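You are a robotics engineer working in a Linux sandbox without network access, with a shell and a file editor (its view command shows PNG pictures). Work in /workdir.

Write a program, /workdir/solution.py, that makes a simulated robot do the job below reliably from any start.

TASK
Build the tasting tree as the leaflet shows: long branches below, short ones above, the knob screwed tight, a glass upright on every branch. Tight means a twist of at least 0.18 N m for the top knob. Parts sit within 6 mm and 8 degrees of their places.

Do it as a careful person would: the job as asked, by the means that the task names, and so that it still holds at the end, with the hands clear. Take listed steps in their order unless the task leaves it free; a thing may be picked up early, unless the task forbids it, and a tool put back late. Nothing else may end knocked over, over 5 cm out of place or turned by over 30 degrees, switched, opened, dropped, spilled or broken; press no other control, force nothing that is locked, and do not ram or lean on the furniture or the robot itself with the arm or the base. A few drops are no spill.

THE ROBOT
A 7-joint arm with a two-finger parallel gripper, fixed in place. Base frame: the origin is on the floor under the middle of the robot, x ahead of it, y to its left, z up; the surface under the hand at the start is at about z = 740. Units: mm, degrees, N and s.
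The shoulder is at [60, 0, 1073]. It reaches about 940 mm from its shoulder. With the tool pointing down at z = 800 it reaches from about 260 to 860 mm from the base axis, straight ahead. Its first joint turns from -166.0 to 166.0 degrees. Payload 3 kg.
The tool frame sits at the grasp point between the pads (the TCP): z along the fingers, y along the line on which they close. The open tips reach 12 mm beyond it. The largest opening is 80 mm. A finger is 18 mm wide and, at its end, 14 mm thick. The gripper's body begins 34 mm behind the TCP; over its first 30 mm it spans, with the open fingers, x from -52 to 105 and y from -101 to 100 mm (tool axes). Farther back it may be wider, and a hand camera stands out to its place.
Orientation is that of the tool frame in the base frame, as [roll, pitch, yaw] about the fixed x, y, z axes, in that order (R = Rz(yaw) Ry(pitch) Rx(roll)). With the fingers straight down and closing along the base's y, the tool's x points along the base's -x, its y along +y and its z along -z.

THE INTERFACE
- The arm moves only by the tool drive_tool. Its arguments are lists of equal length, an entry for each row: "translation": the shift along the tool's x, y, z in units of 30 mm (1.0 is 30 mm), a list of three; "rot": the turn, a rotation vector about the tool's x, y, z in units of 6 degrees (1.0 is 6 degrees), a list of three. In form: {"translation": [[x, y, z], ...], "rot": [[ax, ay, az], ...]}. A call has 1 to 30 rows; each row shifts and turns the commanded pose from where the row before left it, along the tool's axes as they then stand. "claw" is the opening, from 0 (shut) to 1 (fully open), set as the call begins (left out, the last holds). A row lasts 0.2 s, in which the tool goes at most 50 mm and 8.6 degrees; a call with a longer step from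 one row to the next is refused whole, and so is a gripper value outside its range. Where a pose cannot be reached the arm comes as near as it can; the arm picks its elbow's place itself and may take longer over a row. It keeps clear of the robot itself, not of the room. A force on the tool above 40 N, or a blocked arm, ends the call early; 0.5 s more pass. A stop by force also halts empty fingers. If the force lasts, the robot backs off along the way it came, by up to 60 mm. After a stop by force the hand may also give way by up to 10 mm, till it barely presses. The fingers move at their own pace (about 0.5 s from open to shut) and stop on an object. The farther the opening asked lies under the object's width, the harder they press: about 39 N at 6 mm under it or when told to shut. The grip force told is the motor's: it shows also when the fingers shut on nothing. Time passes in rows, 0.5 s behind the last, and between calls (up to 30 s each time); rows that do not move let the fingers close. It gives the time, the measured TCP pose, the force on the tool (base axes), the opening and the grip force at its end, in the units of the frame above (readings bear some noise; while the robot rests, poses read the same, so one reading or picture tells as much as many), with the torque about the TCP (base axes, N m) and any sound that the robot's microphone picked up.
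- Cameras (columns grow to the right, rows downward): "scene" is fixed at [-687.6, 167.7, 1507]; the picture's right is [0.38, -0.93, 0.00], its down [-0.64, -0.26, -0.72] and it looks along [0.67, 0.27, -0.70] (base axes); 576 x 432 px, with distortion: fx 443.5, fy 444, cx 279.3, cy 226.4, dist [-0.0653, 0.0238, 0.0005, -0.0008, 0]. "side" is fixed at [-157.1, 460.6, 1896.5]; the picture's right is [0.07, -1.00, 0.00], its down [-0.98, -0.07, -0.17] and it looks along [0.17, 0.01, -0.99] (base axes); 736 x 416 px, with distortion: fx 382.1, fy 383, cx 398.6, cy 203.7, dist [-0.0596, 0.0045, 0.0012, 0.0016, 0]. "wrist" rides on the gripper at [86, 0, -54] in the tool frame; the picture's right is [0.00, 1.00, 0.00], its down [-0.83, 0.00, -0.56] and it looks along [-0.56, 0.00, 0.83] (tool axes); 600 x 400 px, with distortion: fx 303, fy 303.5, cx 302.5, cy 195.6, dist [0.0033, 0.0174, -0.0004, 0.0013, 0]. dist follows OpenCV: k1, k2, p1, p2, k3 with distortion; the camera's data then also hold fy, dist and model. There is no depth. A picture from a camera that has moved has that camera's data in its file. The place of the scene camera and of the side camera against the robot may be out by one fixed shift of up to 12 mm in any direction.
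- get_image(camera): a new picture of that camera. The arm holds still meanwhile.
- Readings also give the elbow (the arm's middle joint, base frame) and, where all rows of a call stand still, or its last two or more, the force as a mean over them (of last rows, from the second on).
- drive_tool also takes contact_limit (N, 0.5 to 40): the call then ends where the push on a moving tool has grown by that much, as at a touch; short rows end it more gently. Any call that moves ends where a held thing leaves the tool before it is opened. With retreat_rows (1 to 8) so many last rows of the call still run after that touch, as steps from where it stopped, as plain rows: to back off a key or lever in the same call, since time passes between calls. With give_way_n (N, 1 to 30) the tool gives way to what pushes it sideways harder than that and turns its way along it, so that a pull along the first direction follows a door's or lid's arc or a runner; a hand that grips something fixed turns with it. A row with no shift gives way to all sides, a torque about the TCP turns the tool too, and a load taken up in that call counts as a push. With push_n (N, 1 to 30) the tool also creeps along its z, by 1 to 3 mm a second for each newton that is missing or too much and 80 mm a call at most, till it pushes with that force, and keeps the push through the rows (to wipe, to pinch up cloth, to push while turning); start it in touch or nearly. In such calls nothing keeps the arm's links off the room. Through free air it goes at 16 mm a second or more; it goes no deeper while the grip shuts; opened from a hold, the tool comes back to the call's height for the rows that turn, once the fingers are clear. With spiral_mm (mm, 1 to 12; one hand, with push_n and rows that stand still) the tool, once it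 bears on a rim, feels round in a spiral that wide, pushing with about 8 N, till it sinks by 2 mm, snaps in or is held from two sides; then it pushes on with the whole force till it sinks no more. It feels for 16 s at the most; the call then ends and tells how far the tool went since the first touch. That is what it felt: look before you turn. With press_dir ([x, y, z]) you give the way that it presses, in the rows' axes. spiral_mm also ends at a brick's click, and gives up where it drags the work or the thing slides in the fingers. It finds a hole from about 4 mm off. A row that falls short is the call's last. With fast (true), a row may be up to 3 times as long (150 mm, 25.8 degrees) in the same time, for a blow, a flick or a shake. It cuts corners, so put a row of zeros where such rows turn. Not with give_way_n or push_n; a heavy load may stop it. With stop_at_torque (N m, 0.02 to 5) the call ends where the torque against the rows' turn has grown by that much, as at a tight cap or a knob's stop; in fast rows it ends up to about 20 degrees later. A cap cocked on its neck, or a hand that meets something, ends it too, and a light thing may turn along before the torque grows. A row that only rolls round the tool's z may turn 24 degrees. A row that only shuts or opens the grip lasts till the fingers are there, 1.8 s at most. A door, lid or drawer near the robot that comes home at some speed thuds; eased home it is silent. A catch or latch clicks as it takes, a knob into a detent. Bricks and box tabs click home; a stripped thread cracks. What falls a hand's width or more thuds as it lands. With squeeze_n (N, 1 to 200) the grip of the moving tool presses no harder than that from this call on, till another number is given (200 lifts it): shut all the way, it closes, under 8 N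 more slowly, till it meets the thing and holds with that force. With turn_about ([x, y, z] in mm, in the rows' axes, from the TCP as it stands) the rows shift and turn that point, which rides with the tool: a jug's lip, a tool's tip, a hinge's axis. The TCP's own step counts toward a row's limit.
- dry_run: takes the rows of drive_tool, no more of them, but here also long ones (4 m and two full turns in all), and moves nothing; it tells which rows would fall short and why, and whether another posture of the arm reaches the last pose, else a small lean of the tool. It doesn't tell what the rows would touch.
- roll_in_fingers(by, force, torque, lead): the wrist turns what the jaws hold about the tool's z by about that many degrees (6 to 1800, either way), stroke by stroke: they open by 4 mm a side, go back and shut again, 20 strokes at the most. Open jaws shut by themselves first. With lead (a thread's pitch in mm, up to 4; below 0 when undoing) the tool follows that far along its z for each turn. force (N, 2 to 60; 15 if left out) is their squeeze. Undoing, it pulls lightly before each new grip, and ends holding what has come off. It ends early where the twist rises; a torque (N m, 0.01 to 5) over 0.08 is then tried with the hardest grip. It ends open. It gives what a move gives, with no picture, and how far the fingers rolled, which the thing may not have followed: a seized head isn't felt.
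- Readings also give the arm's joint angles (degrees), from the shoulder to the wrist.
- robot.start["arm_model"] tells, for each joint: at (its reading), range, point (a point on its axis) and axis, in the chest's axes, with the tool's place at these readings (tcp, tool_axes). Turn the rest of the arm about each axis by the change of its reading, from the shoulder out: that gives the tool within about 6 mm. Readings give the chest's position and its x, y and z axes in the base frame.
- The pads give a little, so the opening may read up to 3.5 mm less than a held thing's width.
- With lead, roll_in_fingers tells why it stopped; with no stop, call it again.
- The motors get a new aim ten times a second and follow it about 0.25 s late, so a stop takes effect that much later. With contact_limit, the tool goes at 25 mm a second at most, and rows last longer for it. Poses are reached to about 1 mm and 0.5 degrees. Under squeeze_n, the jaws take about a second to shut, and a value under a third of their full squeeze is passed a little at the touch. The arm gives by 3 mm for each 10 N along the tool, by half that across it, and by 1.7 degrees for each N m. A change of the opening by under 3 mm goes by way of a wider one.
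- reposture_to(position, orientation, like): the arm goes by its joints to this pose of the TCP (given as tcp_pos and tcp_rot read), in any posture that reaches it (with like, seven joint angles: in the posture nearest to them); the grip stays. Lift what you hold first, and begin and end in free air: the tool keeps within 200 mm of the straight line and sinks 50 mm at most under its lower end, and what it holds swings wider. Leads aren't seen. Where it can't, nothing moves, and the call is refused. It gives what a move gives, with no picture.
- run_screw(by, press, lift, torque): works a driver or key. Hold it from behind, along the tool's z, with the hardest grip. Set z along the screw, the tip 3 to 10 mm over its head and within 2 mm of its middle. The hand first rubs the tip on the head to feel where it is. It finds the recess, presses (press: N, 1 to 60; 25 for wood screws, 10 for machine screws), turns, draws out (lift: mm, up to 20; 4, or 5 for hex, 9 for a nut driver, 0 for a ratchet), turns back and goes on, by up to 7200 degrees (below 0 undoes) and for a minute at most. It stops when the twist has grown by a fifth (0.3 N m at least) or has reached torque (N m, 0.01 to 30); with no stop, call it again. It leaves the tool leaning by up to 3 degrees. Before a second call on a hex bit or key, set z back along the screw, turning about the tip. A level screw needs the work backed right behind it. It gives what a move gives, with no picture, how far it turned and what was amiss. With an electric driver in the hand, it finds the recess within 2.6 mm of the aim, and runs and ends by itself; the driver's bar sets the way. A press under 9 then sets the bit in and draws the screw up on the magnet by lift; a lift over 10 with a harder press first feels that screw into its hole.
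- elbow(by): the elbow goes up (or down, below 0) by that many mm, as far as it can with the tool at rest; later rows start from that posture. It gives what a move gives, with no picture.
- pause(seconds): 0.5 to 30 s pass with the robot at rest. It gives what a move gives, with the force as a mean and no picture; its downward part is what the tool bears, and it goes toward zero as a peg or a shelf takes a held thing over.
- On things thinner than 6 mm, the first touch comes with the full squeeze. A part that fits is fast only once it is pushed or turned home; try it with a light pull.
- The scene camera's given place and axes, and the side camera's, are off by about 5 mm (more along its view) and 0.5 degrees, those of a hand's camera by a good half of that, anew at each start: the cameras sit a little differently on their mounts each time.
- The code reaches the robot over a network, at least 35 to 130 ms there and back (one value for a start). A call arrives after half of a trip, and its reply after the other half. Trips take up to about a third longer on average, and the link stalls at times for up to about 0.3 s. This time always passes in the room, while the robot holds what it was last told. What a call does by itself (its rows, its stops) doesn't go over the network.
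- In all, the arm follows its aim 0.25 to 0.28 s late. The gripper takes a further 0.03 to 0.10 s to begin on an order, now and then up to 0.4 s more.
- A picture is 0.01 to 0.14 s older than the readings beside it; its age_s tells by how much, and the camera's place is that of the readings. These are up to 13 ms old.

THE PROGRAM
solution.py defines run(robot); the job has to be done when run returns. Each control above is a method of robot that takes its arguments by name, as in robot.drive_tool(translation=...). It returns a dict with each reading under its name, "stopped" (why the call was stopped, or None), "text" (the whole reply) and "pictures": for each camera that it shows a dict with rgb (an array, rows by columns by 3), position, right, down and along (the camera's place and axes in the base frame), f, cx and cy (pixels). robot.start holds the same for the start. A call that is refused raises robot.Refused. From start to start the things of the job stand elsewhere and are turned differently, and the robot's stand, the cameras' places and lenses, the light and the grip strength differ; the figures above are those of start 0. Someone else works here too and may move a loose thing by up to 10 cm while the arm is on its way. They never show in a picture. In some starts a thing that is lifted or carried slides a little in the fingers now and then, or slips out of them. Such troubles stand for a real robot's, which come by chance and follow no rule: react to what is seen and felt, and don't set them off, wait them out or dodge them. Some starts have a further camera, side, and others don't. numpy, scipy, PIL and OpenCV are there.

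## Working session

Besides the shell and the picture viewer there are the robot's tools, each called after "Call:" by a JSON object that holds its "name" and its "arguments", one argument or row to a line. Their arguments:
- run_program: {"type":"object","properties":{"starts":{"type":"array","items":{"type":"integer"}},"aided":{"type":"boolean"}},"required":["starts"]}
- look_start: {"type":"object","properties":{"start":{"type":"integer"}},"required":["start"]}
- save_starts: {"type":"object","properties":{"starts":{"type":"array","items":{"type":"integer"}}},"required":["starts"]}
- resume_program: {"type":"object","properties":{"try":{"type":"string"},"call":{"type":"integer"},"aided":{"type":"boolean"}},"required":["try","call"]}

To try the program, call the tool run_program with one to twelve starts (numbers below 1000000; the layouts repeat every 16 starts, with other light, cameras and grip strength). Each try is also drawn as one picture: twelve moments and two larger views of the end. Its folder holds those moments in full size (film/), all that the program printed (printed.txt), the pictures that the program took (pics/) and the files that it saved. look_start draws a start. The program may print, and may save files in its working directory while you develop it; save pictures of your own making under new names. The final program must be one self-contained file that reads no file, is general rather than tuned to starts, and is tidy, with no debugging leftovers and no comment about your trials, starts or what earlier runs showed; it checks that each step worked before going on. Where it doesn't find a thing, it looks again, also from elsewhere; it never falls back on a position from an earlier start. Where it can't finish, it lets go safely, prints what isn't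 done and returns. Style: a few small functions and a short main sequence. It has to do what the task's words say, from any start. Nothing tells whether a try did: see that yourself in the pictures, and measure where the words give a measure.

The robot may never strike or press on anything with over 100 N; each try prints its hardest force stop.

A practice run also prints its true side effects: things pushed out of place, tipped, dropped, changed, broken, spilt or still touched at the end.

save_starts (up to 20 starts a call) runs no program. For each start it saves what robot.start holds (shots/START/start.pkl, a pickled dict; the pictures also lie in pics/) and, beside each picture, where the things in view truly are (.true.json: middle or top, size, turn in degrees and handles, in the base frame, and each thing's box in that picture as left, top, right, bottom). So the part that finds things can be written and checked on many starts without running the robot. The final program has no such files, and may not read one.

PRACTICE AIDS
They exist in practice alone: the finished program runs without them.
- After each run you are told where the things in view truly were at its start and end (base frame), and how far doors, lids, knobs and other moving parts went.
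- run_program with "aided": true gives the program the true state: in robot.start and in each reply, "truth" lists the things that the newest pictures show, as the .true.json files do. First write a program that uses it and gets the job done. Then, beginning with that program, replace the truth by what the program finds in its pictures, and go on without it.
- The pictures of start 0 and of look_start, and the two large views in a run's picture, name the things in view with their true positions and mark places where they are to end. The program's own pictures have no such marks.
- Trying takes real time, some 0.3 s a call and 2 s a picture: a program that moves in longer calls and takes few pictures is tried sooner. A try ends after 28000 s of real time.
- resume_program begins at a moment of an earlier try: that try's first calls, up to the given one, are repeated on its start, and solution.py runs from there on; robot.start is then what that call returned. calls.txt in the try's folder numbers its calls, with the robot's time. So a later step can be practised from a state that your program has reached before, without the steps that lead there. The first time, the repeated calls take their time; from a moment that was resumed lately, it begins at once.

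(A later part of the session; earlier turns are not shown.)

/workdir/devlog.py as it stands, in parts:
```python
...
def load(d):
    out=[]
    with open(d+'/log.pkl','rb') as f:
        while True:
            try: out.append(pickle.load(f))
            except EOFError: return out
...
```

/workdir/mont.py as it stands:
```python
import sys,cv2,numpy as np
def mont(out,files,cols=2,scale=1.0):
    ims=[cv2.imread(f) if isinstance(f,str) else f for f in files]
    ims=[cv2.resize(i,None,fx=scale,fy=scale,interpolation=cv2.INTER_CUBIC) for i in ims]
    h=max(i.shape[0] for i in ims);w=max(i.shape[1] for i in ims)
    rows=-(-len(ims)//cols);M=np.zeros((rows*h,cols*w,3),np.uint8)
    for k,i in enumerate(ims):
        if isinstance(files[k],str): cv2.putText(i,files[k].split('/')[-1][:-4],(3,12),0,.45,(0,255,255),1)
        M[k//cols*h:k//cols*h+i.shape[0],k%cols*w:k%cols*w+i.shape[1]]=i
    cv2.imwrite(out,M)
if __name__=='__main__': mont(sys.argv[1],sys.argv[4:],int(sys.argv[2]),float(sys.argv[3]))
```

```bash
cd /workdir; cat meas.py; cat geo.py; cat m2.py | head -80
```

```text
import numpy as np, cv2, pickle
from scipy.spatial.transform import Rotation as Rot
from scipy.ndimage import map_coordinates
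from scipy.optimize import least_squares
from geo import *
np.set_printoptions(precision=2,suppress=True,linewidth=150)
def rz(a): return Rot.from_euler('z',a,degrees=True).as_matrix()
def box(c,half,z0,z1,yaw=0,hole=False): return ('hole' if hole else 'box',np.array([c[0],c[1],(z0+z1)/2]),np.array([half[0],half[1],(z1-z0)/2]),yaw)
def cyl(c,r,z0,z1,r1=None,kind='cyl'): return (kind,np.array(c,float),r,r if r1 is None else r1,z0,z1)
def seg(a,b,n):
    t=(np.arange(n)+1)/(n+1); return a+np.outer(t,b-a),np.tile((b-a)/(np.linalg.norm(b-a)+1e-9),(n,1))
def circ(c,r,z,n):
    a=np.arange(n)*2*np.pi/n; return np.c_[c[0]+r*np.cos(a),c[1]+r*np.sin(a),np.full(n,z)],np.c_[-np.sin(a),np.cos(a),0*a]
def edges(solids,eye):
    out=[]
    for s in solids:
        if s[0] in('box','hole'):
            _,c,h,yaw=s;R=rz(yaw);q=np.array([[1,1],[-1,1],[-1,-1],[1,-1]])
            top=c+np.c_[q,np.ones(4)]*h@R.T;bot=c+np.c_[q,-np.ones(4)]*h@R.T
            for i in range(4):
                out.append(seg(top[i],top[i-1],4 if s[0]=='hole' else 8))
                if s[0]=='box': out+=[seg(bot[i],bot[i-1],8),seg(bot[i],top[i],8)]
        else:
            k,c,r0,r1,z0,z1=s
            out.append(circ(c,r1,z1,48))
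            if k!='ring':
                out.append(circ(c,r0,z0,48))
                d=eye[:2]-c;D=np.linalg.norm(d);re=r0+(r1-r0)*(eye[2]-z0)/(z1-z0);b=np.arccos(min(re/D,1));a=np.arctan2(d[1],d[0])
                for t in(a+b,a-b):
                    u=np.array([np.cos(t),np.sin(t)]);out.append(seg(np.r_[c+r0*u,z0],np.r_[c+r1*u,z1],8))
    return np.vstack([o[0] for o in out]),np.vstack([o[1] for o in out])
def hidden(P,eye,solids,e=0.25):
    hid=np.zeros(len(P),bool);D=eye-P
    for s in solids:
        if s[0]=='box':
            R=rz(s[3]);p=(P-s[1])@R;d=D@R+1e-9;h=s[2]-e
            a=(-h-p)/d;b=(h-p)/d;lo=np.minimum(a,b).max(1);hi=np.maximum(a,b).min(1)
        elif s[0] in('cyl',):
            _,c,r0,r1,z0,z1=s;r=min(r0,r1)-e;p=P[:,:2]-c;d=D[:,:2];A=(d*d).sum(1);B=(p*d).sum(1);q=B*B-A*((p*p).sum(1)-r*r)
            sq=np.sqrt(np.maximum(q,0));a=(z0+e-P[:,2])/D[:,2];b=(z1-e-P[:,2])/D[:,2]
            lo=np.maximum((-B-sq)/A,np.minimum(a,b));hi=np.minimum((-B+sq)/A,np.maximum(a,b))
        else: continue
        hid|=(hi>np.maximum(lo,0)+1e-6)&(lo<1)
    return hid
def feat(rgb):
    a=np.sqrt(rgb.astype(np.float32)+4);l=np.log(rgb.astype(np.float32)+8)
    return np.dstack([a.mean(2)*.25,(l[...,0]-l[...,1])*2,(l[...,1]-l[...,2])*1.5])
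def corrected(c,h):
    c=dict(c);M=Rc(c);c['position']=c['position']+M.T@h[:3];M=Rot.from_rotvec(h[3:6],degrees=True).as_matrix().T@M
    c['right'],c['down'],c['along']=M;return c
def fingers(uv,c):
    w=c.get('width',80)/80
    return (uv[:,1]>272)&(np.abs(uv[:,0]-302)>100*w-8)&(np.abs(uv[:,0]-302)<150*w+(uv[:,1]-272)*1.4)
def match(c,uv,n,rng):
    if 'F' not in c: c['F']=feat(c['rgb'])
    s=np.arange(-rng-1,rng+1.01,.5);t=np.c_[-n[:,1],n[:,0]];prof=0
    for o in(-1,0,1):
        q=uv[:,None]+s[None,:,None]*n[:,None]+o*t[:,None]
        prof=prof+np.stack([map_coordinates(c['F'][...,k],[q[...,1],q[...,0]],order=1,mode='nearest') for k in range(3)],-1)/3
    g=np.linalg.norm(prof[:,3:]-prof[:,:-3],axis=2);s=(s[3:]+s[:-3])/2
    pk=(g[:,1:-1]>=g[:,2:])&(g[:,1:-1]>=g[:,:-2]);sc=np.minimum(g[:,1:-1],.5)*pk*np.exp(-(s[1:-1]/rng)**2)
    i=sc.argmax(1)+1;k=np.arange(len(i));a,b,d=g[k,i-1],g[k,i],g[k,i+1]
    off=s[i]+.5*np.clip(.5*(a-d)/(a-2*b+d-1e-9),-1,1)
    return off,(sc.max(1)>.08)
def fit(views,items,par,free,rngs=(6,4,3,2,2,1.5),prior={}):
    "items: (model(par)->solids, pose names, view ids)"
    def geom(p,it,v):
        f,name,_=it;c=corrected(views[v],np.array([p['h%d'%i] for i in range(6)]))
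        o=np.array([p[name+'x'],p[name+'y'],740.+p.get(name+'z',0)]);R=rz(p[name+'a']);eye=R.T@(c['position']-o);S=f(p);P,T=edges(S,eye)
        return c,P@R.T+o,T@R.T,(P,eye,S)
    for rng in rngs:
        obs=[]
        for it in items:
            for v in it[2]:
                c,P,T,hh=geom(par,it,v);uv=proj(c,P);t=proj(c,P+T*.1)-uv;L=np.linalg.norm(t,axis=1);t/=L[:,None]+1e-12;n=np.c_[-t[:,1],t[:,0]]
                ok=~hidden(*hh)&(uv>5).all(1)&(uv<[594,394]).all(1)&~fingers(uv,c)&(L>.03)
                views[v].setdefault('F',feat(views[v]['rgb']))
                off,good=match(views[v],uv,n,rng);ok&=good
                obs.append((it,v,ok,(uv+off[:,None]*n)[ok],n[ok]))
        def res(x,split=False):
            p=dict(par,**dict(zip(free,x)));r=[]
            for it,v,ok,q,n in obs:
                c,P,_,_=geom(p,it,v);r.append(((proj(c,P[ok])-q)*n).sum(1))
            if split: return r
            return np.r_[np.concatenate(r),[(p[k]-m)/s for k,(m,s) in prior.items()]]
        x=np.array([par[k] for k in free],float)
        for _ in range(2):
            r=res(x);J=np.stack([(res(x+np.eye(len(x))[i]*.01)-r)/.01 for i in range(len(x))],1);d=0*x
            for _ in range(10):
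                w=1/(1+((r+J@d)/(rng*.25))**2);H=J.T@(J*w[:,None])+1e-2*np.eye(len(x));d=-np.linalg.solve(H,J.T@(w*r))
            x=x+d
            break
        par.update(zip(free,x))
    print(' '.join(f'{k}={par[k]:.2f}({s:.2f})' for k,s in zip(free,.4*np.sqrt(np.diag(np.linalg.inv(H))))))
    R=res(x,True)
    for (it,v,ok,q,n),r in zip(obs,R):
        w=1/(1+(r/.5)**2);sh=np.linalg.solve(n.T@(n*w[:,None])+1e-3*np.eye(2),n.T@(w*r))
        print(f'{it[1]}{v}:n{len(r)} med{np.median(abs(r)):.2f} sh{sh}',end=' | ')
    print()
    return geom
def draw(views,items,par,geom,out,Z=3,cols=4,size=480):
    from mont import mont
    ims=[]
    for it in items:
        for v in it[2]:
            c,P,T,hh=geom(par,it,v);uv=proj(c,P)[~hidden(*hh)];lo=uv.min(0);hi=uv.max(0);lo=np.maximum(lo,0);hi=np.minimum(hi,[600,400]);Z=size/((hi-lo).max()+16);m=(lo+hi)/2
            A=np.array([[Z,0,size/2-Z*m[0]],[0,Z,size/2-Z*m[1]]])
            im=cv2.warpAffine((255*(c['rgb'][:,:,::-1]/255.)**.6).astype(np.uint8),A,(size,size),flags=cv2.INTER_CUBIC)
            for u in uv: cv2.circle(im,tuple(np.round((A@np.r_[u,1])*16).astype(int).tolist()),16,(255,0,255),-1,cv2.LINE_AA,4)
            ims.append(im)
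    mont(out,ims,cols,1)
import numpy as np, cv2, json, pickle, glob
def loadpic(path):
    c=json.load(open(path.replace('.png','.json')))
    c={k:(np.array(v,float) if isinstance(v,list) else v) for k,v in c.items()}
    c['rgb']=cv2.imread(path)[:,:,::-1].copy()
    return c
def K(c): return np.array([[c['f'],0,c['cx']],[0,c['fy'],c['cy']],[0,0,1.]])
def Rc(c): return np.array([c['right'],c['down'],c['along']])
def ray(c,uv):
    p=cv2.undistortPoints(np.array(uv,float).reshape(-1,1,2),K(c),np.array(c['dist'],float)).reshape(-1,2)
    d=np.c_[p,np.ones(len(p))]@Rc(c)
    return d/np.linalg.norm(d,axis=1)[:,None]
def proj(c,P):
    P=np.array(P,float); sh=P.shape[:-1]
    q=(P.reshape(-1,3)-c['position'])@Rc(c).T
    x=q[:,0]/q[:,2]; y=q[:,1]/q[:,2]; k1,k2,p1,p2,k3=c['dist']; r=x*x+y*y
    s=1+k1*r+k2*r*r+k3*r**3
    u=x*s+2*p1*x*y+p2*(r+2*x*x); v=y*s+p1*(r+2*y*y)+2*p2*x*y
    return np.stack([u*c['f']+c['cx'],v*c['fy']+c['cy']],-1).reshape(*sh,2)
def onz(c,uv,z):
    d=ray(c,uv); return c['position']+d*((z-c['position'][2])/d[:,2])[:,None]
def tri(*obs):
    A=np.zeros((3,3));b=np.zeros(3)
    for c,uv in obs:
        d=ray(c,uv)[0];M=np.eye(3)-np.outer(d,d);A+=M;b+=M@c['position']
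    return np.linalg.solve(A,b)
from m1 import *
p0=pickle.load(open('par1.pkl','rb'))
for k in('sx','sy','sa'): p0[k]=par[k]
p0['stz']=p0.pop('sz');par=p0
sleeve=lambda p:[cyl(O,p['vr'],0,p['vh']),cyl(O,p['vi'],0,p['vh'],kind='ring')]
glass=lambda p:[cyl(O,p['g0'],0,p['gh'],p['g1']),cyl(O,p['gi'],0,p['gh'],kind='ring')]
knob=lambda p:[cyl(O,p['k0'],0,p['kz']),cyl(O,p['k1'],p['kz'],p['kh'])]
par.update(vr=12,vh=70,vi=6.5,vx=222.5,vy=543,va=0,g0=19,g1=25,gh=68,gi=23,gx=429.5,gy=473,ga=0,k0=10,k1=13,kz=12,kh=32,nx=82.5,ny=687,na=0)
pr={'h%d'%i:(0,6 if i<3 else 1) for i in range(6)}
it2=[(branch('Ls'),'s',[20,21,22,23]),(sleeve,'v',[24,25,26]),(glass,'g',[27,28,29]),(knob,'n',[0,1,2,3,4,5,6,8,31,32])]
g=fit(S,it2,par,'sx sy sa Ls vr vh vi vx vy g0 g1 gh gi gx gy k0 k1 kz kh nx ny'.split(),rngs=(5,4,3,3,2,2,1.5))
items=[(foot,'f',range(9)),(hub,'u',[10,12,13,14]),(branch('L'),'l',[15,16,17,18,19])]+it2
g=fit(S,items,par,[k for k in par if k not in('va','ga','na')],rngs=(2,2,1.5),prior=pr)
pickle.dump(par,open('par2.pkl','wb'))
draw(S,[(foot,'f',[2,5]),(hub,'u',[14]),(branch('L'),'l',[16,19]),(branch('Ls'),'s',[21,23]),(sleeve,'v',[24]),(glass,'g',[27,28]),(knob,'n',[5,31])],par,g,'v/a.png')
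```

Call:
{"name": "run_program", "arguments": {
  "starts": [8,9,10,11,12,13,14,15],
  "aided": true
}}

```text
start 8: the program ran to its end; ended at 30 s after 16 calls; force stops 0; side effects: none; picture: runs/008_start8/film.png
truly, at the start (base frame, mm): tree foot middle [150.0, 553.0, 827.0], turned 0.0 degrees; trunk sleeve middle [309.0, 364.0, 775.0], turned 170.0 degrees; upper hub middle [150.0, 708.0, 752.0], turned -63.0 degrees; long branch middle [-128.0, 362.0, 755.0], turned 19.0 degrees; tasting glass middle [162.0, 425.0, 774.0], turned 154.0 degrees; long branch middle [-256.0, 493.0, 755.0], turned -160.0 degrees; tasting glass middle [293.0, 602.0, 774.0], turned 143.0 degrees; long branch middle [-216.0, 741.0, 755.0], turned -172.0 degrees; tasting glass middle [397.0, 717.0, 774.0], turned -68.0 degrees; long branch middle [-295.0, 630.0, 755.0], turned 75.0 degrees; tasting glass middle [314.0, 451.0, 774.0], turned -114.0 degrees; short branch middle [66.0, 391.0, 755.0], turned 118.0 degrees; tasting glass middle [476.0, 370.0, 774.0], turned 100.0 degrees; short branch middle [56.0, 693.0, 755.0], turned -105.0 degrees; tasting glass middle [468.0, 508.0, 774.0], turned -45.0 degrees; short branch middle [-115.0, 497.0, 755.0], turned -70.0 degrees
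truly, at the end (base frame, mm): tree foot middle [150.0, 553.0, 827.0], turned 0.0 degrees; trunk sleeve middle [309.0, 364.0, 775.0], turned 170.0 degrees; upper hub middle [150.0, 708.0, 752.0], turned -63.0 degrees; long branch middle [-128.0, 362.0, 755.0], turned 19.0 degrees; tasting glass middle [162.0, 425.0, 774.0], turned 154.0 degrees; long branch middle [-256.0, 493.0, 755.0], turned -160.0 degrees; tasting glass middle [293.0, 602.0, 774.0], turned 143.0 degrees; long branch middle [-216.0, 741.0, 755.0], turned -172.0 degrees; tasting glass middle [397.0, 717.0, 774.0], turned -68.0 degrees; long branch middle [-295.0, 630.0, 755.0], turned 75.0 degrees; tasting glass middle [314.0, 451.0, 774.0], turned -114.0 degrees; short branch middle [66.0, 391.0, 755.0], turned 118.0 degrees; tasting glass middle [476.0, 370.0, 774.0], turned 100.0 degrees; short branch middle [56.0, 693.0, 755.0], turned -105.0 degrees; tasting glass middle [468.0, 508.0, 774.0], turned -45.0 degrees; short branch middle [-115.0, 497.0, 755.0], turned -70.0 degrees
0.6 1.2 1.7 77.0 3.6 1.8 1.3 0.2 [ 30. 141.] 81

start 9: the program ran to its end; ended at 30 s after 16 calls; force stops 0; side effects: none; picture: runs/008_start9/film.png
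truly, at the start (base frame, mm): tree foot middle [241.0, 567.0, 827.0], turned 72.0 degrees; trunk sleeve middle [83.0, 346.0, 775.0], turned -79.0 degrees; upper hub middle [62.0, 615.0, 752.0], turned 78.0 degrees; long branch middle [-230.0, 314.0, 755.0], turned 26.0 degrees; tasting glass middle [442.0, 371.0, 774.0], turned 0.0 degrees; long branch middle [-118.0, 401.0, 755.0], turned 84.0 degrees; tasting glass middle [376.0, 290.0, 774.0], turned 138.0 degrees; long branch middle [-247.0, 471.0, 755.0], turned 29.0 degrees; tasting glass middle [518.0, 379.0, 774.0], turned -10.0 degrees; long branch middle [-199.0, 594.0, 755.0], turned -82.0 degrees; tasting glass middle [615.0, 589.0, 774.0], turned 105.0 degrees; short branch middle [238.0, 360.0, 755.0], turned -49.0 degrees; tasting glass middle [484.0, 632.0, 774.0], turned -8.0 degrees; short branch middle [-15.0, 332.0, 755.0], turned 115.0 degrees; tasting glass middle [421.0, 489.0, 774.0], turned -66.0 degrees; short branch middle [-71.0, 712.0, 755.0], turned 8.0 degrees
truly, at the end (base frame, mm): tree foot middle [241.0, 567.0, 827.0], turned 72.0 degrees; trunk sleeve middle [83.0, 346.0, 775.0], turned -79.0 degrees; upper hub middle [62.0, 615.0, 752.0], turned 78.0 degrees; long branch middle [-230.0, 314.0, 755.0], turned 26.0 degrees; tasting glass middle [442.0, 371.0, 774.0], turned 0.0 degrees; long branch middle [-118.0, 401.0, 755.0], turned 84.0 degrees; tasting glass middle [376.0, 290.0, 774.0], turned 138.0 degrees; long branch middle [-247.0, 471.0, 755.0], turned 29.0 degrees; tasting glass middle [518.0, 379.0, 774.0], turned -10.0 degrees; long branch middle [-199.0, 594.0, 755.0], turned -82.0 degrees; tasting glass middle [615.0, 589.0, 774.0], turned 105.0 degrees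; short branch middle [238.0, 360.0, 755.0], turned -49.0 degrees; tasting glass middle [484.0, 632.0, 774.0], turned -8.0 degrees; short branch middle [-15.0, 332.0, 755.0], turned 115.0 degrees; tasting glass middle [421.0, 489.0, 774.0], turned -66.0 degrees; short branch middle [-71.0, 712.0, 755.0], turned 8.0 degrees
2.1 1.5 1.8 58.9 5.0 1.1 1.7 0.9 [ 32. 136.] 72

start 10: the program ran to its end; ended at 28 s after 16 calls; force stops 0; side effects: none; picture: runs/008_start10/film.png
truly, at the start (base frame, mm): tree foot middle [196.0, 616.0, 827.0], turned -3.0 degrees; trunk sleeve middle [-49.0, 514.0, 775.0], turned -11.0 degrees; upper hub middle [236.0, 475.0, 752.0], turned -86.0 degrees; long branch middle [-246.0, 519.0, 755.0], turned 99.0 degrees; tasting glass middle [496.0, 534.0, 774.0], turned 29.0 degrees; long branch middle [-131.0, 541.0, 755.0], turned 84.0 degrees; tasting glass middle [322.0, 704.0, 774.0], turned 71.0 degrees; long branch middle [22.0, 773.0, 755.0], turned 89.0 degrees; tasting glass middle [628.0, 455.0, 774.0], turned -12.0 degrees; long branch middle [-248.0, 705.0, 755.0], turned 114.0 degrees; tasting glass middle [362.0, 578.0, 774.0], turned 59.0 degrees; short branch middle [-105.0, 431.0, 755.0], turned 179.0 degrees; tasting glass middle [512.0, 644.0, 774.0], turned 157.0 degrees; short branch middle [25.0, 520.0, 755.0], turned 50.0 degrees; tasting glass middle [399.0, 777.0, 774.0], turned 78.0 degrees; short branch middle [38.0, 632.0, 755.0], turned -144.0 degrees
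truly, at the end (base frame, mm): tree foot middle [196.0, 616.0, 827.0], turned -3.0 degrees; trunk sleeve middle [-49.0, 514.0, 775.0], turned -11.0 degrees; upper hub middle [236.0, 475.0, 752.0], turned -86.0 degrees; long branch middle [-246.0, 519.0, 755.0], turned 99.0 degrees; tasting glass middle [496.0, 534.0, 774.0], turned 29.0 degrees; long branch middle [-131.0, 541.0, 755.0], turned 84.0 degrees; tasting glass middle [322.0, 704.0, 774.0], turned 71.0 degrees; long branch middle [22.0, 773.0, 755.0], turned 89.0 degrees; tasting glass middle [628.0, 455.0, 774.0], turned -12.0 degrees; long branch middle [-248.0, 705.0, 755.0], turned 114.0 degrees; tasting glass middle [362.0, 578.0, 774.0], turned 59.0 degrees; short branch middle [-105.0, 431.0, 755.0], turned 179.0 degrees; tasting glass middle [512.0, 644.0, 774.0], turned 157.0 degrees; short branch middle [25.0, 520.0, 755.0], turned 50.0 degrees; tasting glass middle [399.0, 777.0, 774.0], turned 78.0 degrees; short branch middle [38.0, 632.0, 755.0], turned -144.0 degrees
1.0 1.2 1.5 1.4 3.1 0.9 1.1 0.7 [ 42. 129.] 78

start 11: the program ran to its end; ended at 27 s after 16 calls; force stops 0; side effects: none; picture: runs/008_start11/film.png
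truly, at the start (base frame, mm): tree foot middle [481.0, 320.0, 827.0], turned -45.0 degrees; trunk sleeve middle [595.0, 191.0, 775.0], turned 175.0 degrees; upper hub middle [408.0, 187.0, 752.0], turned -29.0 degrees; long branch middle [60.0, 506.0, 755.0], turned -38.0 degrees; tasting glass middle [330.0, 233.0, 774.0], turned -176.0 degrees; long branch middle [129.0, 566.0, 755.0], turned 115.0 degrees; tasting glass middle [734.0, 133.0, 774.0], turned -64.0 degrees; long branch middle [272.0, 579.0, 755.0], turned 140.0 degrees; tasting glass middle [858.0, -110.0, 774.0], turned 159.0 degrees; long branch middle [312.0, 716.0, 755.0], turned -140.0 degrees; tasting glass middle [875.0, 96.0, 774.0], turned -159.0 degrees; short branch middle [271.0, 310.0, 755.0], turned 130.0 degrees; tasting glass middle [562.0, 7.0, 774.0], turned -70.0 degrees; short branch middle [299.0, 447.0, 755.0], turned 134.0 degrees; tasting glass middle [771.0, -78.0, 774.0], turned -130.0 degrees; short branch middle [395.0, 459.0, 755.0], turned 147.0 degrees
truly, at the end (base frame, mm): tree foot middle [420.0, 320.0, 827.0], turned -45.0 degrees; trunk sleeve middle [595.0, 191.0, 775.0], turned 175.0 degrees; upper hub middle [408.0, 187.0, 752.0], turned -29.0 degrees; long branch middle [60.0, 506.0, 755.0], turned -38.0 degrees; tasting glass middle [330.0, 233.0, 774.0], turned -176.0 degrees; long branch middle [129.0, 566.0, 755.0], turned 115.0 degrees; tasting glass middle [734.0, 133.0, 774.0], turned -64.0 degrees; long branch middle [272.0, 579.0, 755.0], turned 140.0 degrees; tasting glass middle [858.0, -110.0, 774.0], turned 159.0 degrees; long branch middle [312.0, 716.0, 755.0], turned -140.0 degrees; tasting glass middle [875.0, 96.0, 774.0], turned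 -159.0 degrees; short branch middle [271.0, 310.0, 755.0], turned 130.0 degrees; tasting glass middle [562.0, 7.0, 774.0], turned -70.0 degrees; short branch middle [299.0, 447.0, 755.0], turned 134.0 degrees; tasting glass middle [771.0, -78.0, 774.0], turned -130.0 degrees; short branch middle [395.0, 459.0, 755.0], turned 147.0 degrees
0.9 1.2 1.1 0.4 1.8 1.4 0.6 1.0 [-12.  97.] 37

start 12: the program ran to its end; ended at 30 s after 16 calls; force stops 0; side effects: none; picture: runs/008_start12/film.png
truly, at the start (base frame, mm): tree foot middle [50.0, 553.0, 827.0], turned 0.0 degrees; trunk sleeve middle [-164.0, 316.0, 775.0], turned -145.0 degrees; upper hub middle [93.0, 684.0, 752.0], turned 73.0 degrees; long branch middle [-341.0, 413.0, 755.0], turned -82.0 degrees; tasting glass middle [46.0, 350.0, 774.0], turned -38.0 degrees; long branch middle [-333.0, 687.0, 755.0], turned -175.0 degrees; tasting glass middle [500.0, 446.0, 774.0], turned 172.0 degrees; long branch middle [-30.0, 434.0, 755.0], turned 179.0 degrees; tasting glass middle [285.0, 370.0, 774.0], turned -163.0 degrees; long branch middle [-317.0, 568.0, 755.0], turned -166.0 degrees; tasting glass middle [487.0, 355.0, 774.0], turned 136.0 degrees; short branch middle [-89.0, 653.0, 755.0], turned -81.0 degrees; tasting glass middle [362.0, 618.0, 774.0], turned 118.0 degrees; short branch middle [-244.0, 472.0, 755.0], turned -171.0 degrees; tasting glass middle [347.0, 531.0, 774.0], turned -137.0 degrees; short branch middle [-112.0, 543.0, 755.0], turned -171.0 degrees
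truly, at the end (base frame, mm): tree foot middle [50.0, 553.0, 827.0], turned 0.0 degrees; trunk sleeve middle [-164.0, 316.0, 775.0], turned -145.0 degrees; upper hub middle [93.0, 684.0, 752.0], turned 73.0 degrees; long branch middle [-341.0, 413.0, 755.0], turned -82.0 degrees; tasting glass middle [46.0, 350.0, 774.0], turned -38.0 degrees; long branch middle [-333.0, 687.0, 755.0], turned -175.0 degrees; tasting glass middle [500.0, 446.0, 774.0], turned 172.0 degrees; long branch middle [-30.0, 434.0, 755.0], turned 179.0 degrees; tasting glass middle [285.0, 370.0, 774.0], turned -163.0 degrees; long branch middle [-317.0, 568.0, 755.0], turned -166.0 degrees; tasting glass middle [487.0, 355.0, 774.0], turned 136.0 degrees; short branch middle [-89.0, 653.0, 755.0], turned -81.0 degrees; tasting glass middle [362.0, 618.0, 774.0], turned 118.0 degrees; short branch middle [-244.0, 472.0, 755.0], turned -171.0 degrees; tasting glass middle [347.0, 531.0, 774.0], turned -137.0 degrees; short branch middle [-112.0, 543.0, 755.0], turned -171.0 degrees
1.2 1.5 2.0 41.4 3.4 0.8 1.6 0.8 [ 39. 133.] 91

start 13: the program ran to its end; ended at 28 s after 16 calls; force stops 0; side effects: none; picture: runs/008_start13/film.png
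truly, at the start (base frame, mm): tree foot middle [243.0, 600.0, 827.0], turned -94.0 degrees; trunk sleeve middle [372.0, 561.0, 775.0], turned 111.0 degrees; upper hub middle [262.0, 438.0, 752.0], turned 116.0 degrees; long branch middle [-168.0, 435.0, 755.0], turned -170.0 degrees; tasting glass middle [381.0, 493.0, 774.0], turned -158.0 degrees; long branch middle [-90.0, 519.0, 755.0], turned -176.0 degrees; tasting glass middle [647.0, 633.0, 774.0], turned -118.0 degrees; long branch middle [-119.0, 622.0, 755.0], turned 98.0 degrees; tasting glass middle [634.0, 465.0, 774.0], turned -128.0 degrees; long branch middle [-45.0, 774.0, 755.0], turned -173.0 degrees; tasting glass middle [484.0, 396.0, 774.0], turned 125.0 degrees; short branch middle [-23.0, 409.0, 755.0], turned -109.0 degrees; tasting glass middle [439.0, 581.0, 774.0], turned -3.0 degrees; short branch middle [95.0, 438.0, 755.0], turned 85.0 degrees; tasting glass middle [775.0, 514.0, 774.0], turned -21.0 degrees; short branch middle [71.0, 558.0, 755.0], turned -174.0 degrees
truly, at the end (base frame, mm): tree foot middle [243.0, 600.0, 827.0], turned -94.0 degrees; trunk sleeve middle [372.0, 561.0, 775.0], turned 111.0 degrees; upper hub middle [262.0, 438.0, 752.0], turned 116.0 degrees; long branch middle [-168.0, 435.0, 755.0], turned -170.0 degrees; tasting glass middle [381.0, 493.0, 774.0], turned -158.0 degrees; long branch middle [-90.0, 519.0, 755.0], turned -176.0 degrees; tasting glass middle [647.0, 633.0, 774.0], turned -118.0 degrees; long branch middle [-119.0, 622.0, 755.0], turned 98.0 degrees; tasting glass middle [634.0, 465.0, 774.0], turned -128.0 degrees; long branch middle [-45.0, 774.0, 755.0], turned -173.0 degrees; tasting glass middle [484.0, 396.0, 774.0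], turned 125.0 degrees; short branch middle [-23.0, 409.0, 755.0], turned -109.0 degrees; tasting glass middle [439.0, 581.0, 774.0], turned -3.0 degrees; short branch middle [95.0, 438.0, 755.0], turned 85.0 degrees; tasting glass middle [775.0, 514.0, 774.0], turned -21.0 degrees; short branch middle [71.0, 558.0, 755.0], turned -174.0 degrees
1.1 1.6 1.3 2.3 1.1 0.4 0.4 0.6 [ 36. 109.] 73

start 14: the program ran to its end; ended at 30 s after 16 calls; force stops 0; side effects: none; picture: runs/008_start14/film.png
truly, at the start (base frame, mm): tree foot middle [139.0, 527.0, 827.0], turned -18.0 degrees; trunk sleeve middle [121.0, 348.0, 775.0], turned -62.0 degrees; upper hub middle [57.0, 377.0, 752.0], turned -83.0 degrees; long branch middle [-163.0, 339.0, 755.0], turned -162.0 degrees; tasting glass middle [274.0, 681.0, 774.0], turned -63.0 degrees; long branch middle [-151.0, 457.0, 755.0], turned -109.0 degrees; tasting glass middle [662.0, 360.0, 774.0], turned 0.0 degrees; long branch middle [-89.0, 721.0, 755.0], turned -24.0 degrees; tasting glass middle [425.0, 543.0, 774.0], turned 128.0 degrees; long branch middle [-209.0, 608.0, 755.0], turned 166.0 degrees; tasting glass middle [457.0, 406.0, 774.0], turned 30.0 degrees; short branch middle [-40.0, 365.0, 755.0], turned 12.0 degrees; tasting glass middle [243.0, 376.0, 774.0], turned -134.0 degrees; short branch middle [-39.0, 454.0, 755.0], turned 165.0 degrees; tasting glass middle [546.0, 488.0, 774.0], turned 179.0 degrees; short branch middle [-15.0, 601.0, 755.0], turned 99.0 degrees
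truly, at the end (base frame, mm): tree foot middle [95.0, 494.0, 827.0], turned -20.0 degrees; trunk sleeve middle [121.0, 348.0, 775.0], turned -62.0 degrees; upper hub middle [57.0, 377.0, 752.0], turned -83.0 degrees; long branch middle [-163.0, 339.0, 755.0], turned -162.0 degrees; tasting glass middle [274.0, 681.0, 774.0], turned -63.0 degrees; long branch middle [-151.0, 457.0, 755.0], turned -109.0 degrees; tasting glass middle [662.0, 360.0, 774.0], turned 0.0 degrees; long branch middle [-89.0, 721.0, 755.0], turned -24.0 degrees; tasting glass middle [425.0, 543.0, 774.0], turned 128.0 degrees; long branch middle [-209.0, 608.0, 755.0], turned 166.0 degrees; tasting glass middle [457.0, 406.0, 774.0], turned 30.0 degrees; short branch middle [-40.0, 365.0, 755.0], turned 12.0 degrees; tasting glass middle [243.0, 376.0, 774.0], turned -134.0 degrees; short branch middle [-39.0, 454.0, 755.0], turned 165.0 degrees; tasting glass middle [546.0, 488.0, 774.0], turned 179.0 degrees; short branch middle [-15.0, 601.0, 755.0], turned 99.0 degrees
2.5 1.3 1.7 22.4 2.1 1.8 0.8 1.1 [ 33. 132.] 81

start 15: the program ran to its end; ended at 29 s after 16 calls; force stops 0; side effects: none; picture: runs/008_start15/film.png
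truly, at the start (base frame, mm): tree foot middle [267.0, 609.0, 827.0], turned 161.0 degrees; trunk sleeve middle [112.0, 523.0, 775.0], turned -6.0 degrees; upper hub middle [230.0, 459.0, 752.0], turned 99.0 degrees; long branch middle [-33.0, 540.0, 755.0], turned -163.0 degrees; tasting glass middle [416.0, 535.0, 774.0], turned 48.0 degrees; long branch middle [-236.0, 495.0, 755.0], turned 47.0 degrees; tasting glass middle [616.0, 553.0, 774.0], turned 32.0 degrees; long branch middle [-216.0, 607.0, 755.0], turned 178.0 degrees; tasting glass middle [463.0, 654.0, 774.0], turned -33.0 degrees; long branch middle [-276.0, 690.0, 755.0], turned -4.0 degrees; tasting glass middle [85.0, 738.0, 774.0], turned -172.0 degrees; short branch middle [122.0, 453.0, 755.0], turned -161.0 degrees; tasting glass middle [610.0, 666.0, 774.0], turned 55.0 degrees; short branch middle [-53.0, 441.0, 755.0], turned -36.0 degrees; tasting glass middle [513.0, 546.0, 774.0], turned -20.0 degrees; short branch middle [-41.0, 771.0, 755.0], turned 64.0 degrees
truly, at the end (base frame, mm): tree foot middle [267.0, 609.0, 827.0], turned 161.0 degrees; trunk sleeve middle [112.0, 523.0, 775.0], turned -6.0 degrees; upper hub middle [230.0, 459.0, 752.0], turned 99.0 degrees; long branch middle [-33.0, 540.0, 755.0], turned -163.0 degrees; tasting glass middle [416.0, 535.0, 774.0], turned 48.0 degrees; long branch middle [-236.0, 495.0, 755.0], turned 47.0 degrees; tasting glass middle [616.0, 553.0, 774.0], turned 32.0 degrees; long branch middle [-216.0, 607.0, 755.0], turned 178.0 degrees; tasting glass middle [463.0, 654.0, 774.0], turned -33.0 degrees; long branch middle [-276.0, 690.0, 755.0], turned -4.0 degrees; tasting glass middle [85.0, 738.0, 774.0], turned -172.0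 degrees; short branch middle [122.0, 453.0, 755.0], turned -161.0 degrees; tasting glass middle [610.0, 666.0, 774.0], turned 55.0 degrees; short branch middle [-53.0, 441.0, 755.0], turned -36.0 degrees; tasting glass middle [513.0, 546.0, 774.0], turned -20.0 degrees; short branch middle [-41.0, 771.0, 755.0], turned 64.0 degrees
0.2 0.5 0.6 1.4 1.0 0.7 0.3 0.7 [ 44. 130.] 71
```

```bash
cd /workdir; cat > showlog.py <<'E'
import sys,devlog,cv2,glob
from mont import mont
def pics(d):
    L=devlog.load(d);out=[]
    for i,(n,k,r) in enumerate(L):
        if isinstance(r,dict):
            for cam,p in (r.get('pictures') or {}).items(): out.append((i,cam,p))
    return out
if __name__=='__main__':
    d=sys.argv[1];P=[p for p in pics(d) if p[1]=='wrist']
    sel=eval(sys.argv[2]) if len(sys.argv)>2 else range(len(P))
    ims=[]
    for j in sel:
        i,c,p=P[j];im=p['rgb'][:,:,::-1].copy();cv2.putText(im,f'{j} call{i}',(3,14),0,.5,(0,255,255),1);ims.append(im)
    mont('v/a.png',ims,int(sys.argv[3]) if len(sys.argv)>3 else 3,float(sys.argv[4]) if len(sys.argv)>4 else 1)
    print(len(P))
E
python showlog.py runs/008_start11; cat shots/11/pics/000_side.true.json 2>/dev/null | head -c 1500; ls shots/11 shots/11/pics
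```

```text
9
{"time_s": 0.0, "things": [{"name": "tree foot", "centre": [481.0, 320.0, 827.0], "size": [150.0, 150.0, 174.0], "yaw": -45.0, "tilt": 0, "foot_top_z": [740.0, 914.0], "box": [315, 135, 380, 200]}, {"name": "trunk sleeve", "centre": [595.0, 191.0, 775.0], "size": [24.0, 24.0, 70.0], "yaw": 175.0, "tilt": 0, "foot_top_z": [740.0, 810.0], "box": [417, 152, 430, 170]}, {"name": "upper hub", "centre": [408.0, 187.0, 752.0], "size": [59.0, 59.0, 24.0], "yaw": -29.0, "tilt": 0, "foot_top_z": [740.0, 764.0], "box": [359, 214, 385, 241]}, {"name": "long branch", "centre": [60.0, 506.0, 755.0], "size": [112.0, 49.0, 30.0], "yaw": -38.0, "tilt": 0, "foot_top_z": [740.0, 770.0], "box": [136, 244, 190, 266]}, {"name": "tasting glass", "centre": [330.0, 233.0, 774.0], "size": [52.0, 49.0, 68.0], "yaw": -176.0, "tilt": 0, "foot_top_z": [740.0, 808.0], "box": [319, 227, 343, 251]}, {"name": "long branch", "centre": [129.0, 566.0, 755.0], "size": [112.0, 49.0, 30.0], "yaw": 115.0, "tilt": 0, "foot_top_z": [740.0, 770.0], "box": [142, 205, 191, 226]}, {"name": "tasting glass", "centre": [734.0, 133.0, 774.0], "size": [52.0, 49.0, 68.0], "yaw": -64.0, "tilt": 0, "foot_top_z": [740.0, 808.0], "box": [470, 115, 495, 144]}, {"name": "long branch", "centre": [272.0, 579.0, 755.0], "size": [112.0, 49.0, 30.0], "yaw": 140.0, "tilt": 0, "foot_top_z": [740.0, 770.0], "box": [181, 159, 230, 181]}, {"name": "tasting glass", "centre": [858.0, -110.0, 774.0], "size": [52.0, 49.0, 68.0], "yaw": 159.0, "tilshots/11:
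pics
start.pkl

shots/11/pics:
000_scene.json
000_scene.png
000_scene.true.json
000_side.json
000_side.png
000_side.true.json
000_wrist.json
000_wrist.png
000_wrist.true.json
```

View /workdir/v/a.png

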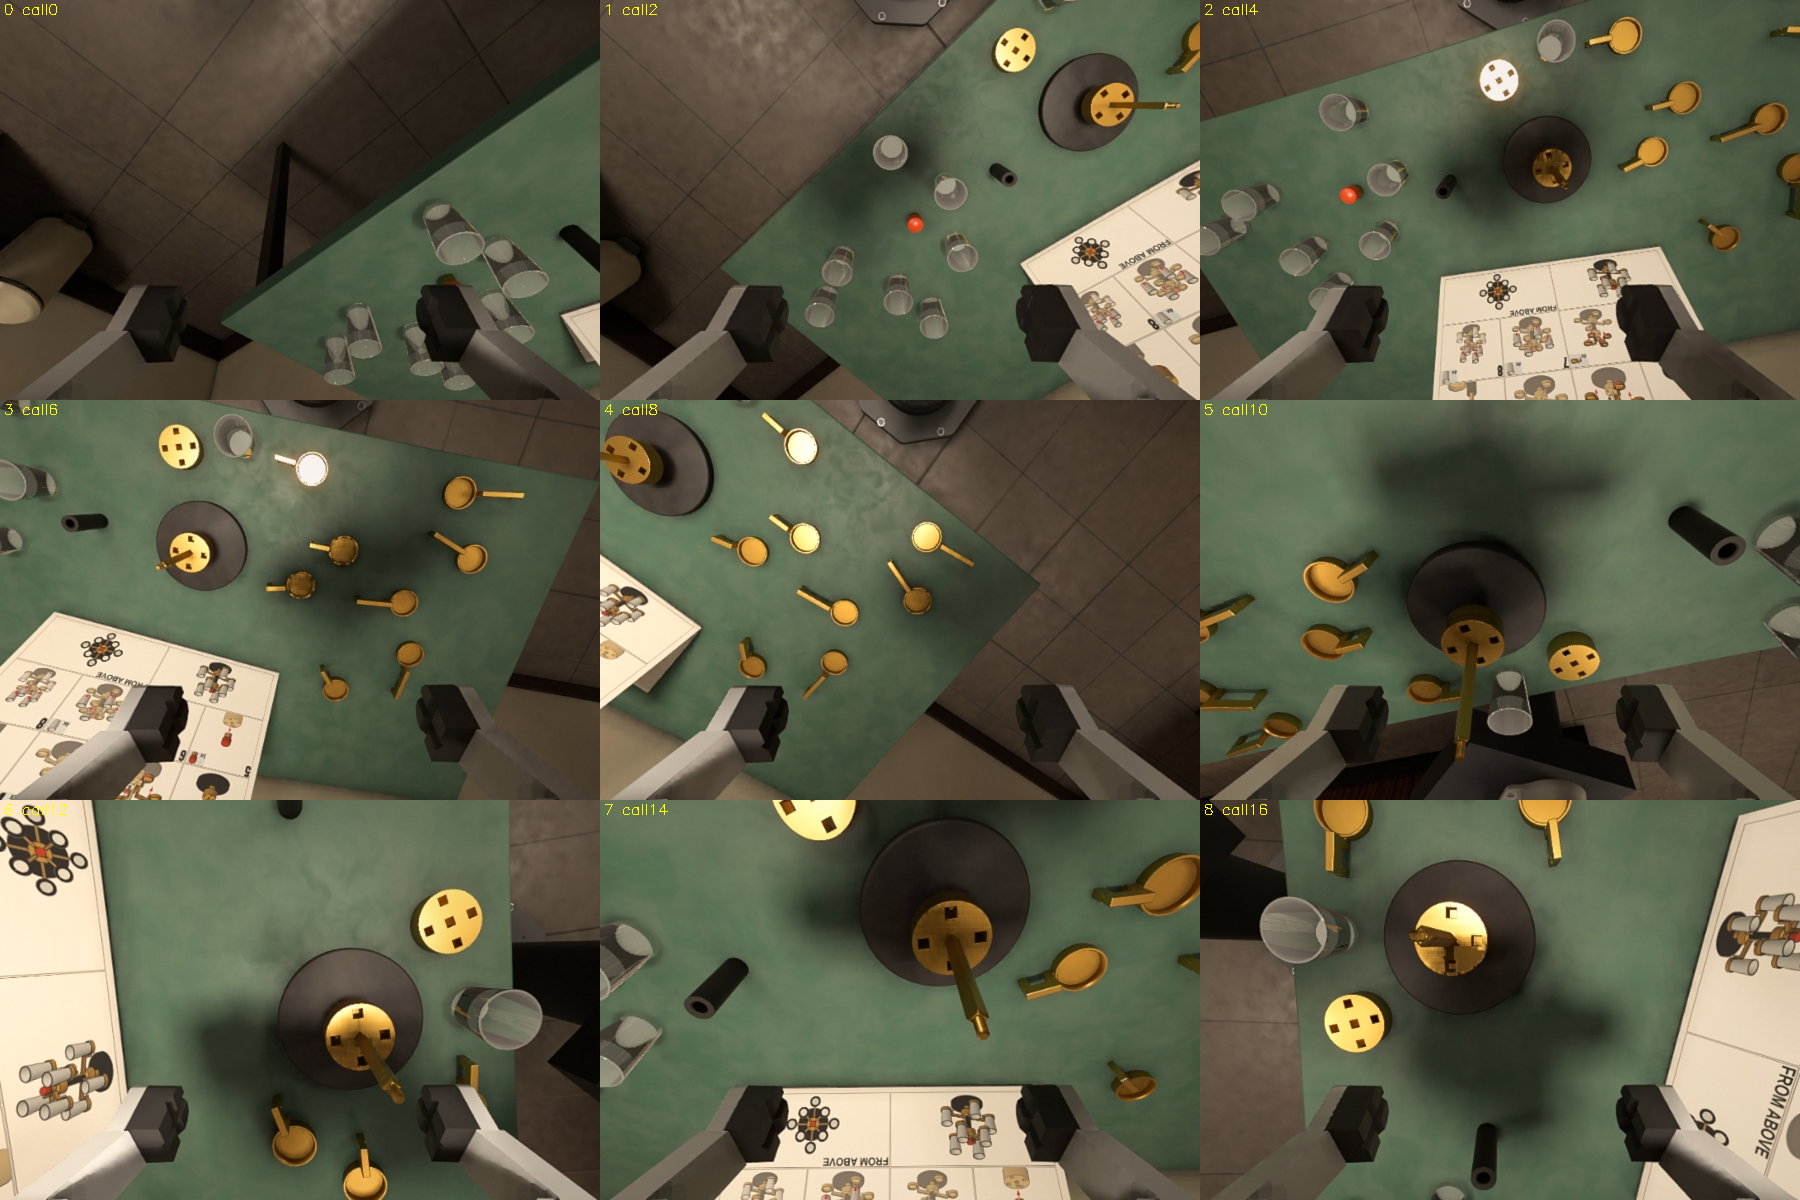

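```bash
cd /workdir; cat > t.py <<'E'
from showlog import *
import numpy as np
ims=[]
for s in range(16):
    d=f'runs/00{7 if s<8 else 8}_start{s}';P=[p for p in pics(d) if p[1]=='wrist']
    im=P[2][2]['rgb'][:,:,::-1].copy();cv2.putText(im,f'{s}',(3,14),0,.5,(0,255,255),1);ims.append(im)
mont('v/a.png',ims,4,0.8)
import json,glob
S=set()
for f in glob.glob('shots/*/pics/*.true.json'):
    for t in json.load(open(f))['things']: S.add((t['name'],tuple(t['size'])))
print(S)
E
python t.py
```

```text
{('tasting glass', (52.0, 49.0, 68.0)), ('trunk sleeve', (24.0, 24.0, 70.0)), ('short branch', (83.0, 49.0, 30.0)), ('upper hub', (59.0, 59.0, 24.0)), ('tree foot', (150.0, 150.0, 174.0)), ('long branch', (112.0, 49.0, 30.0))}
```

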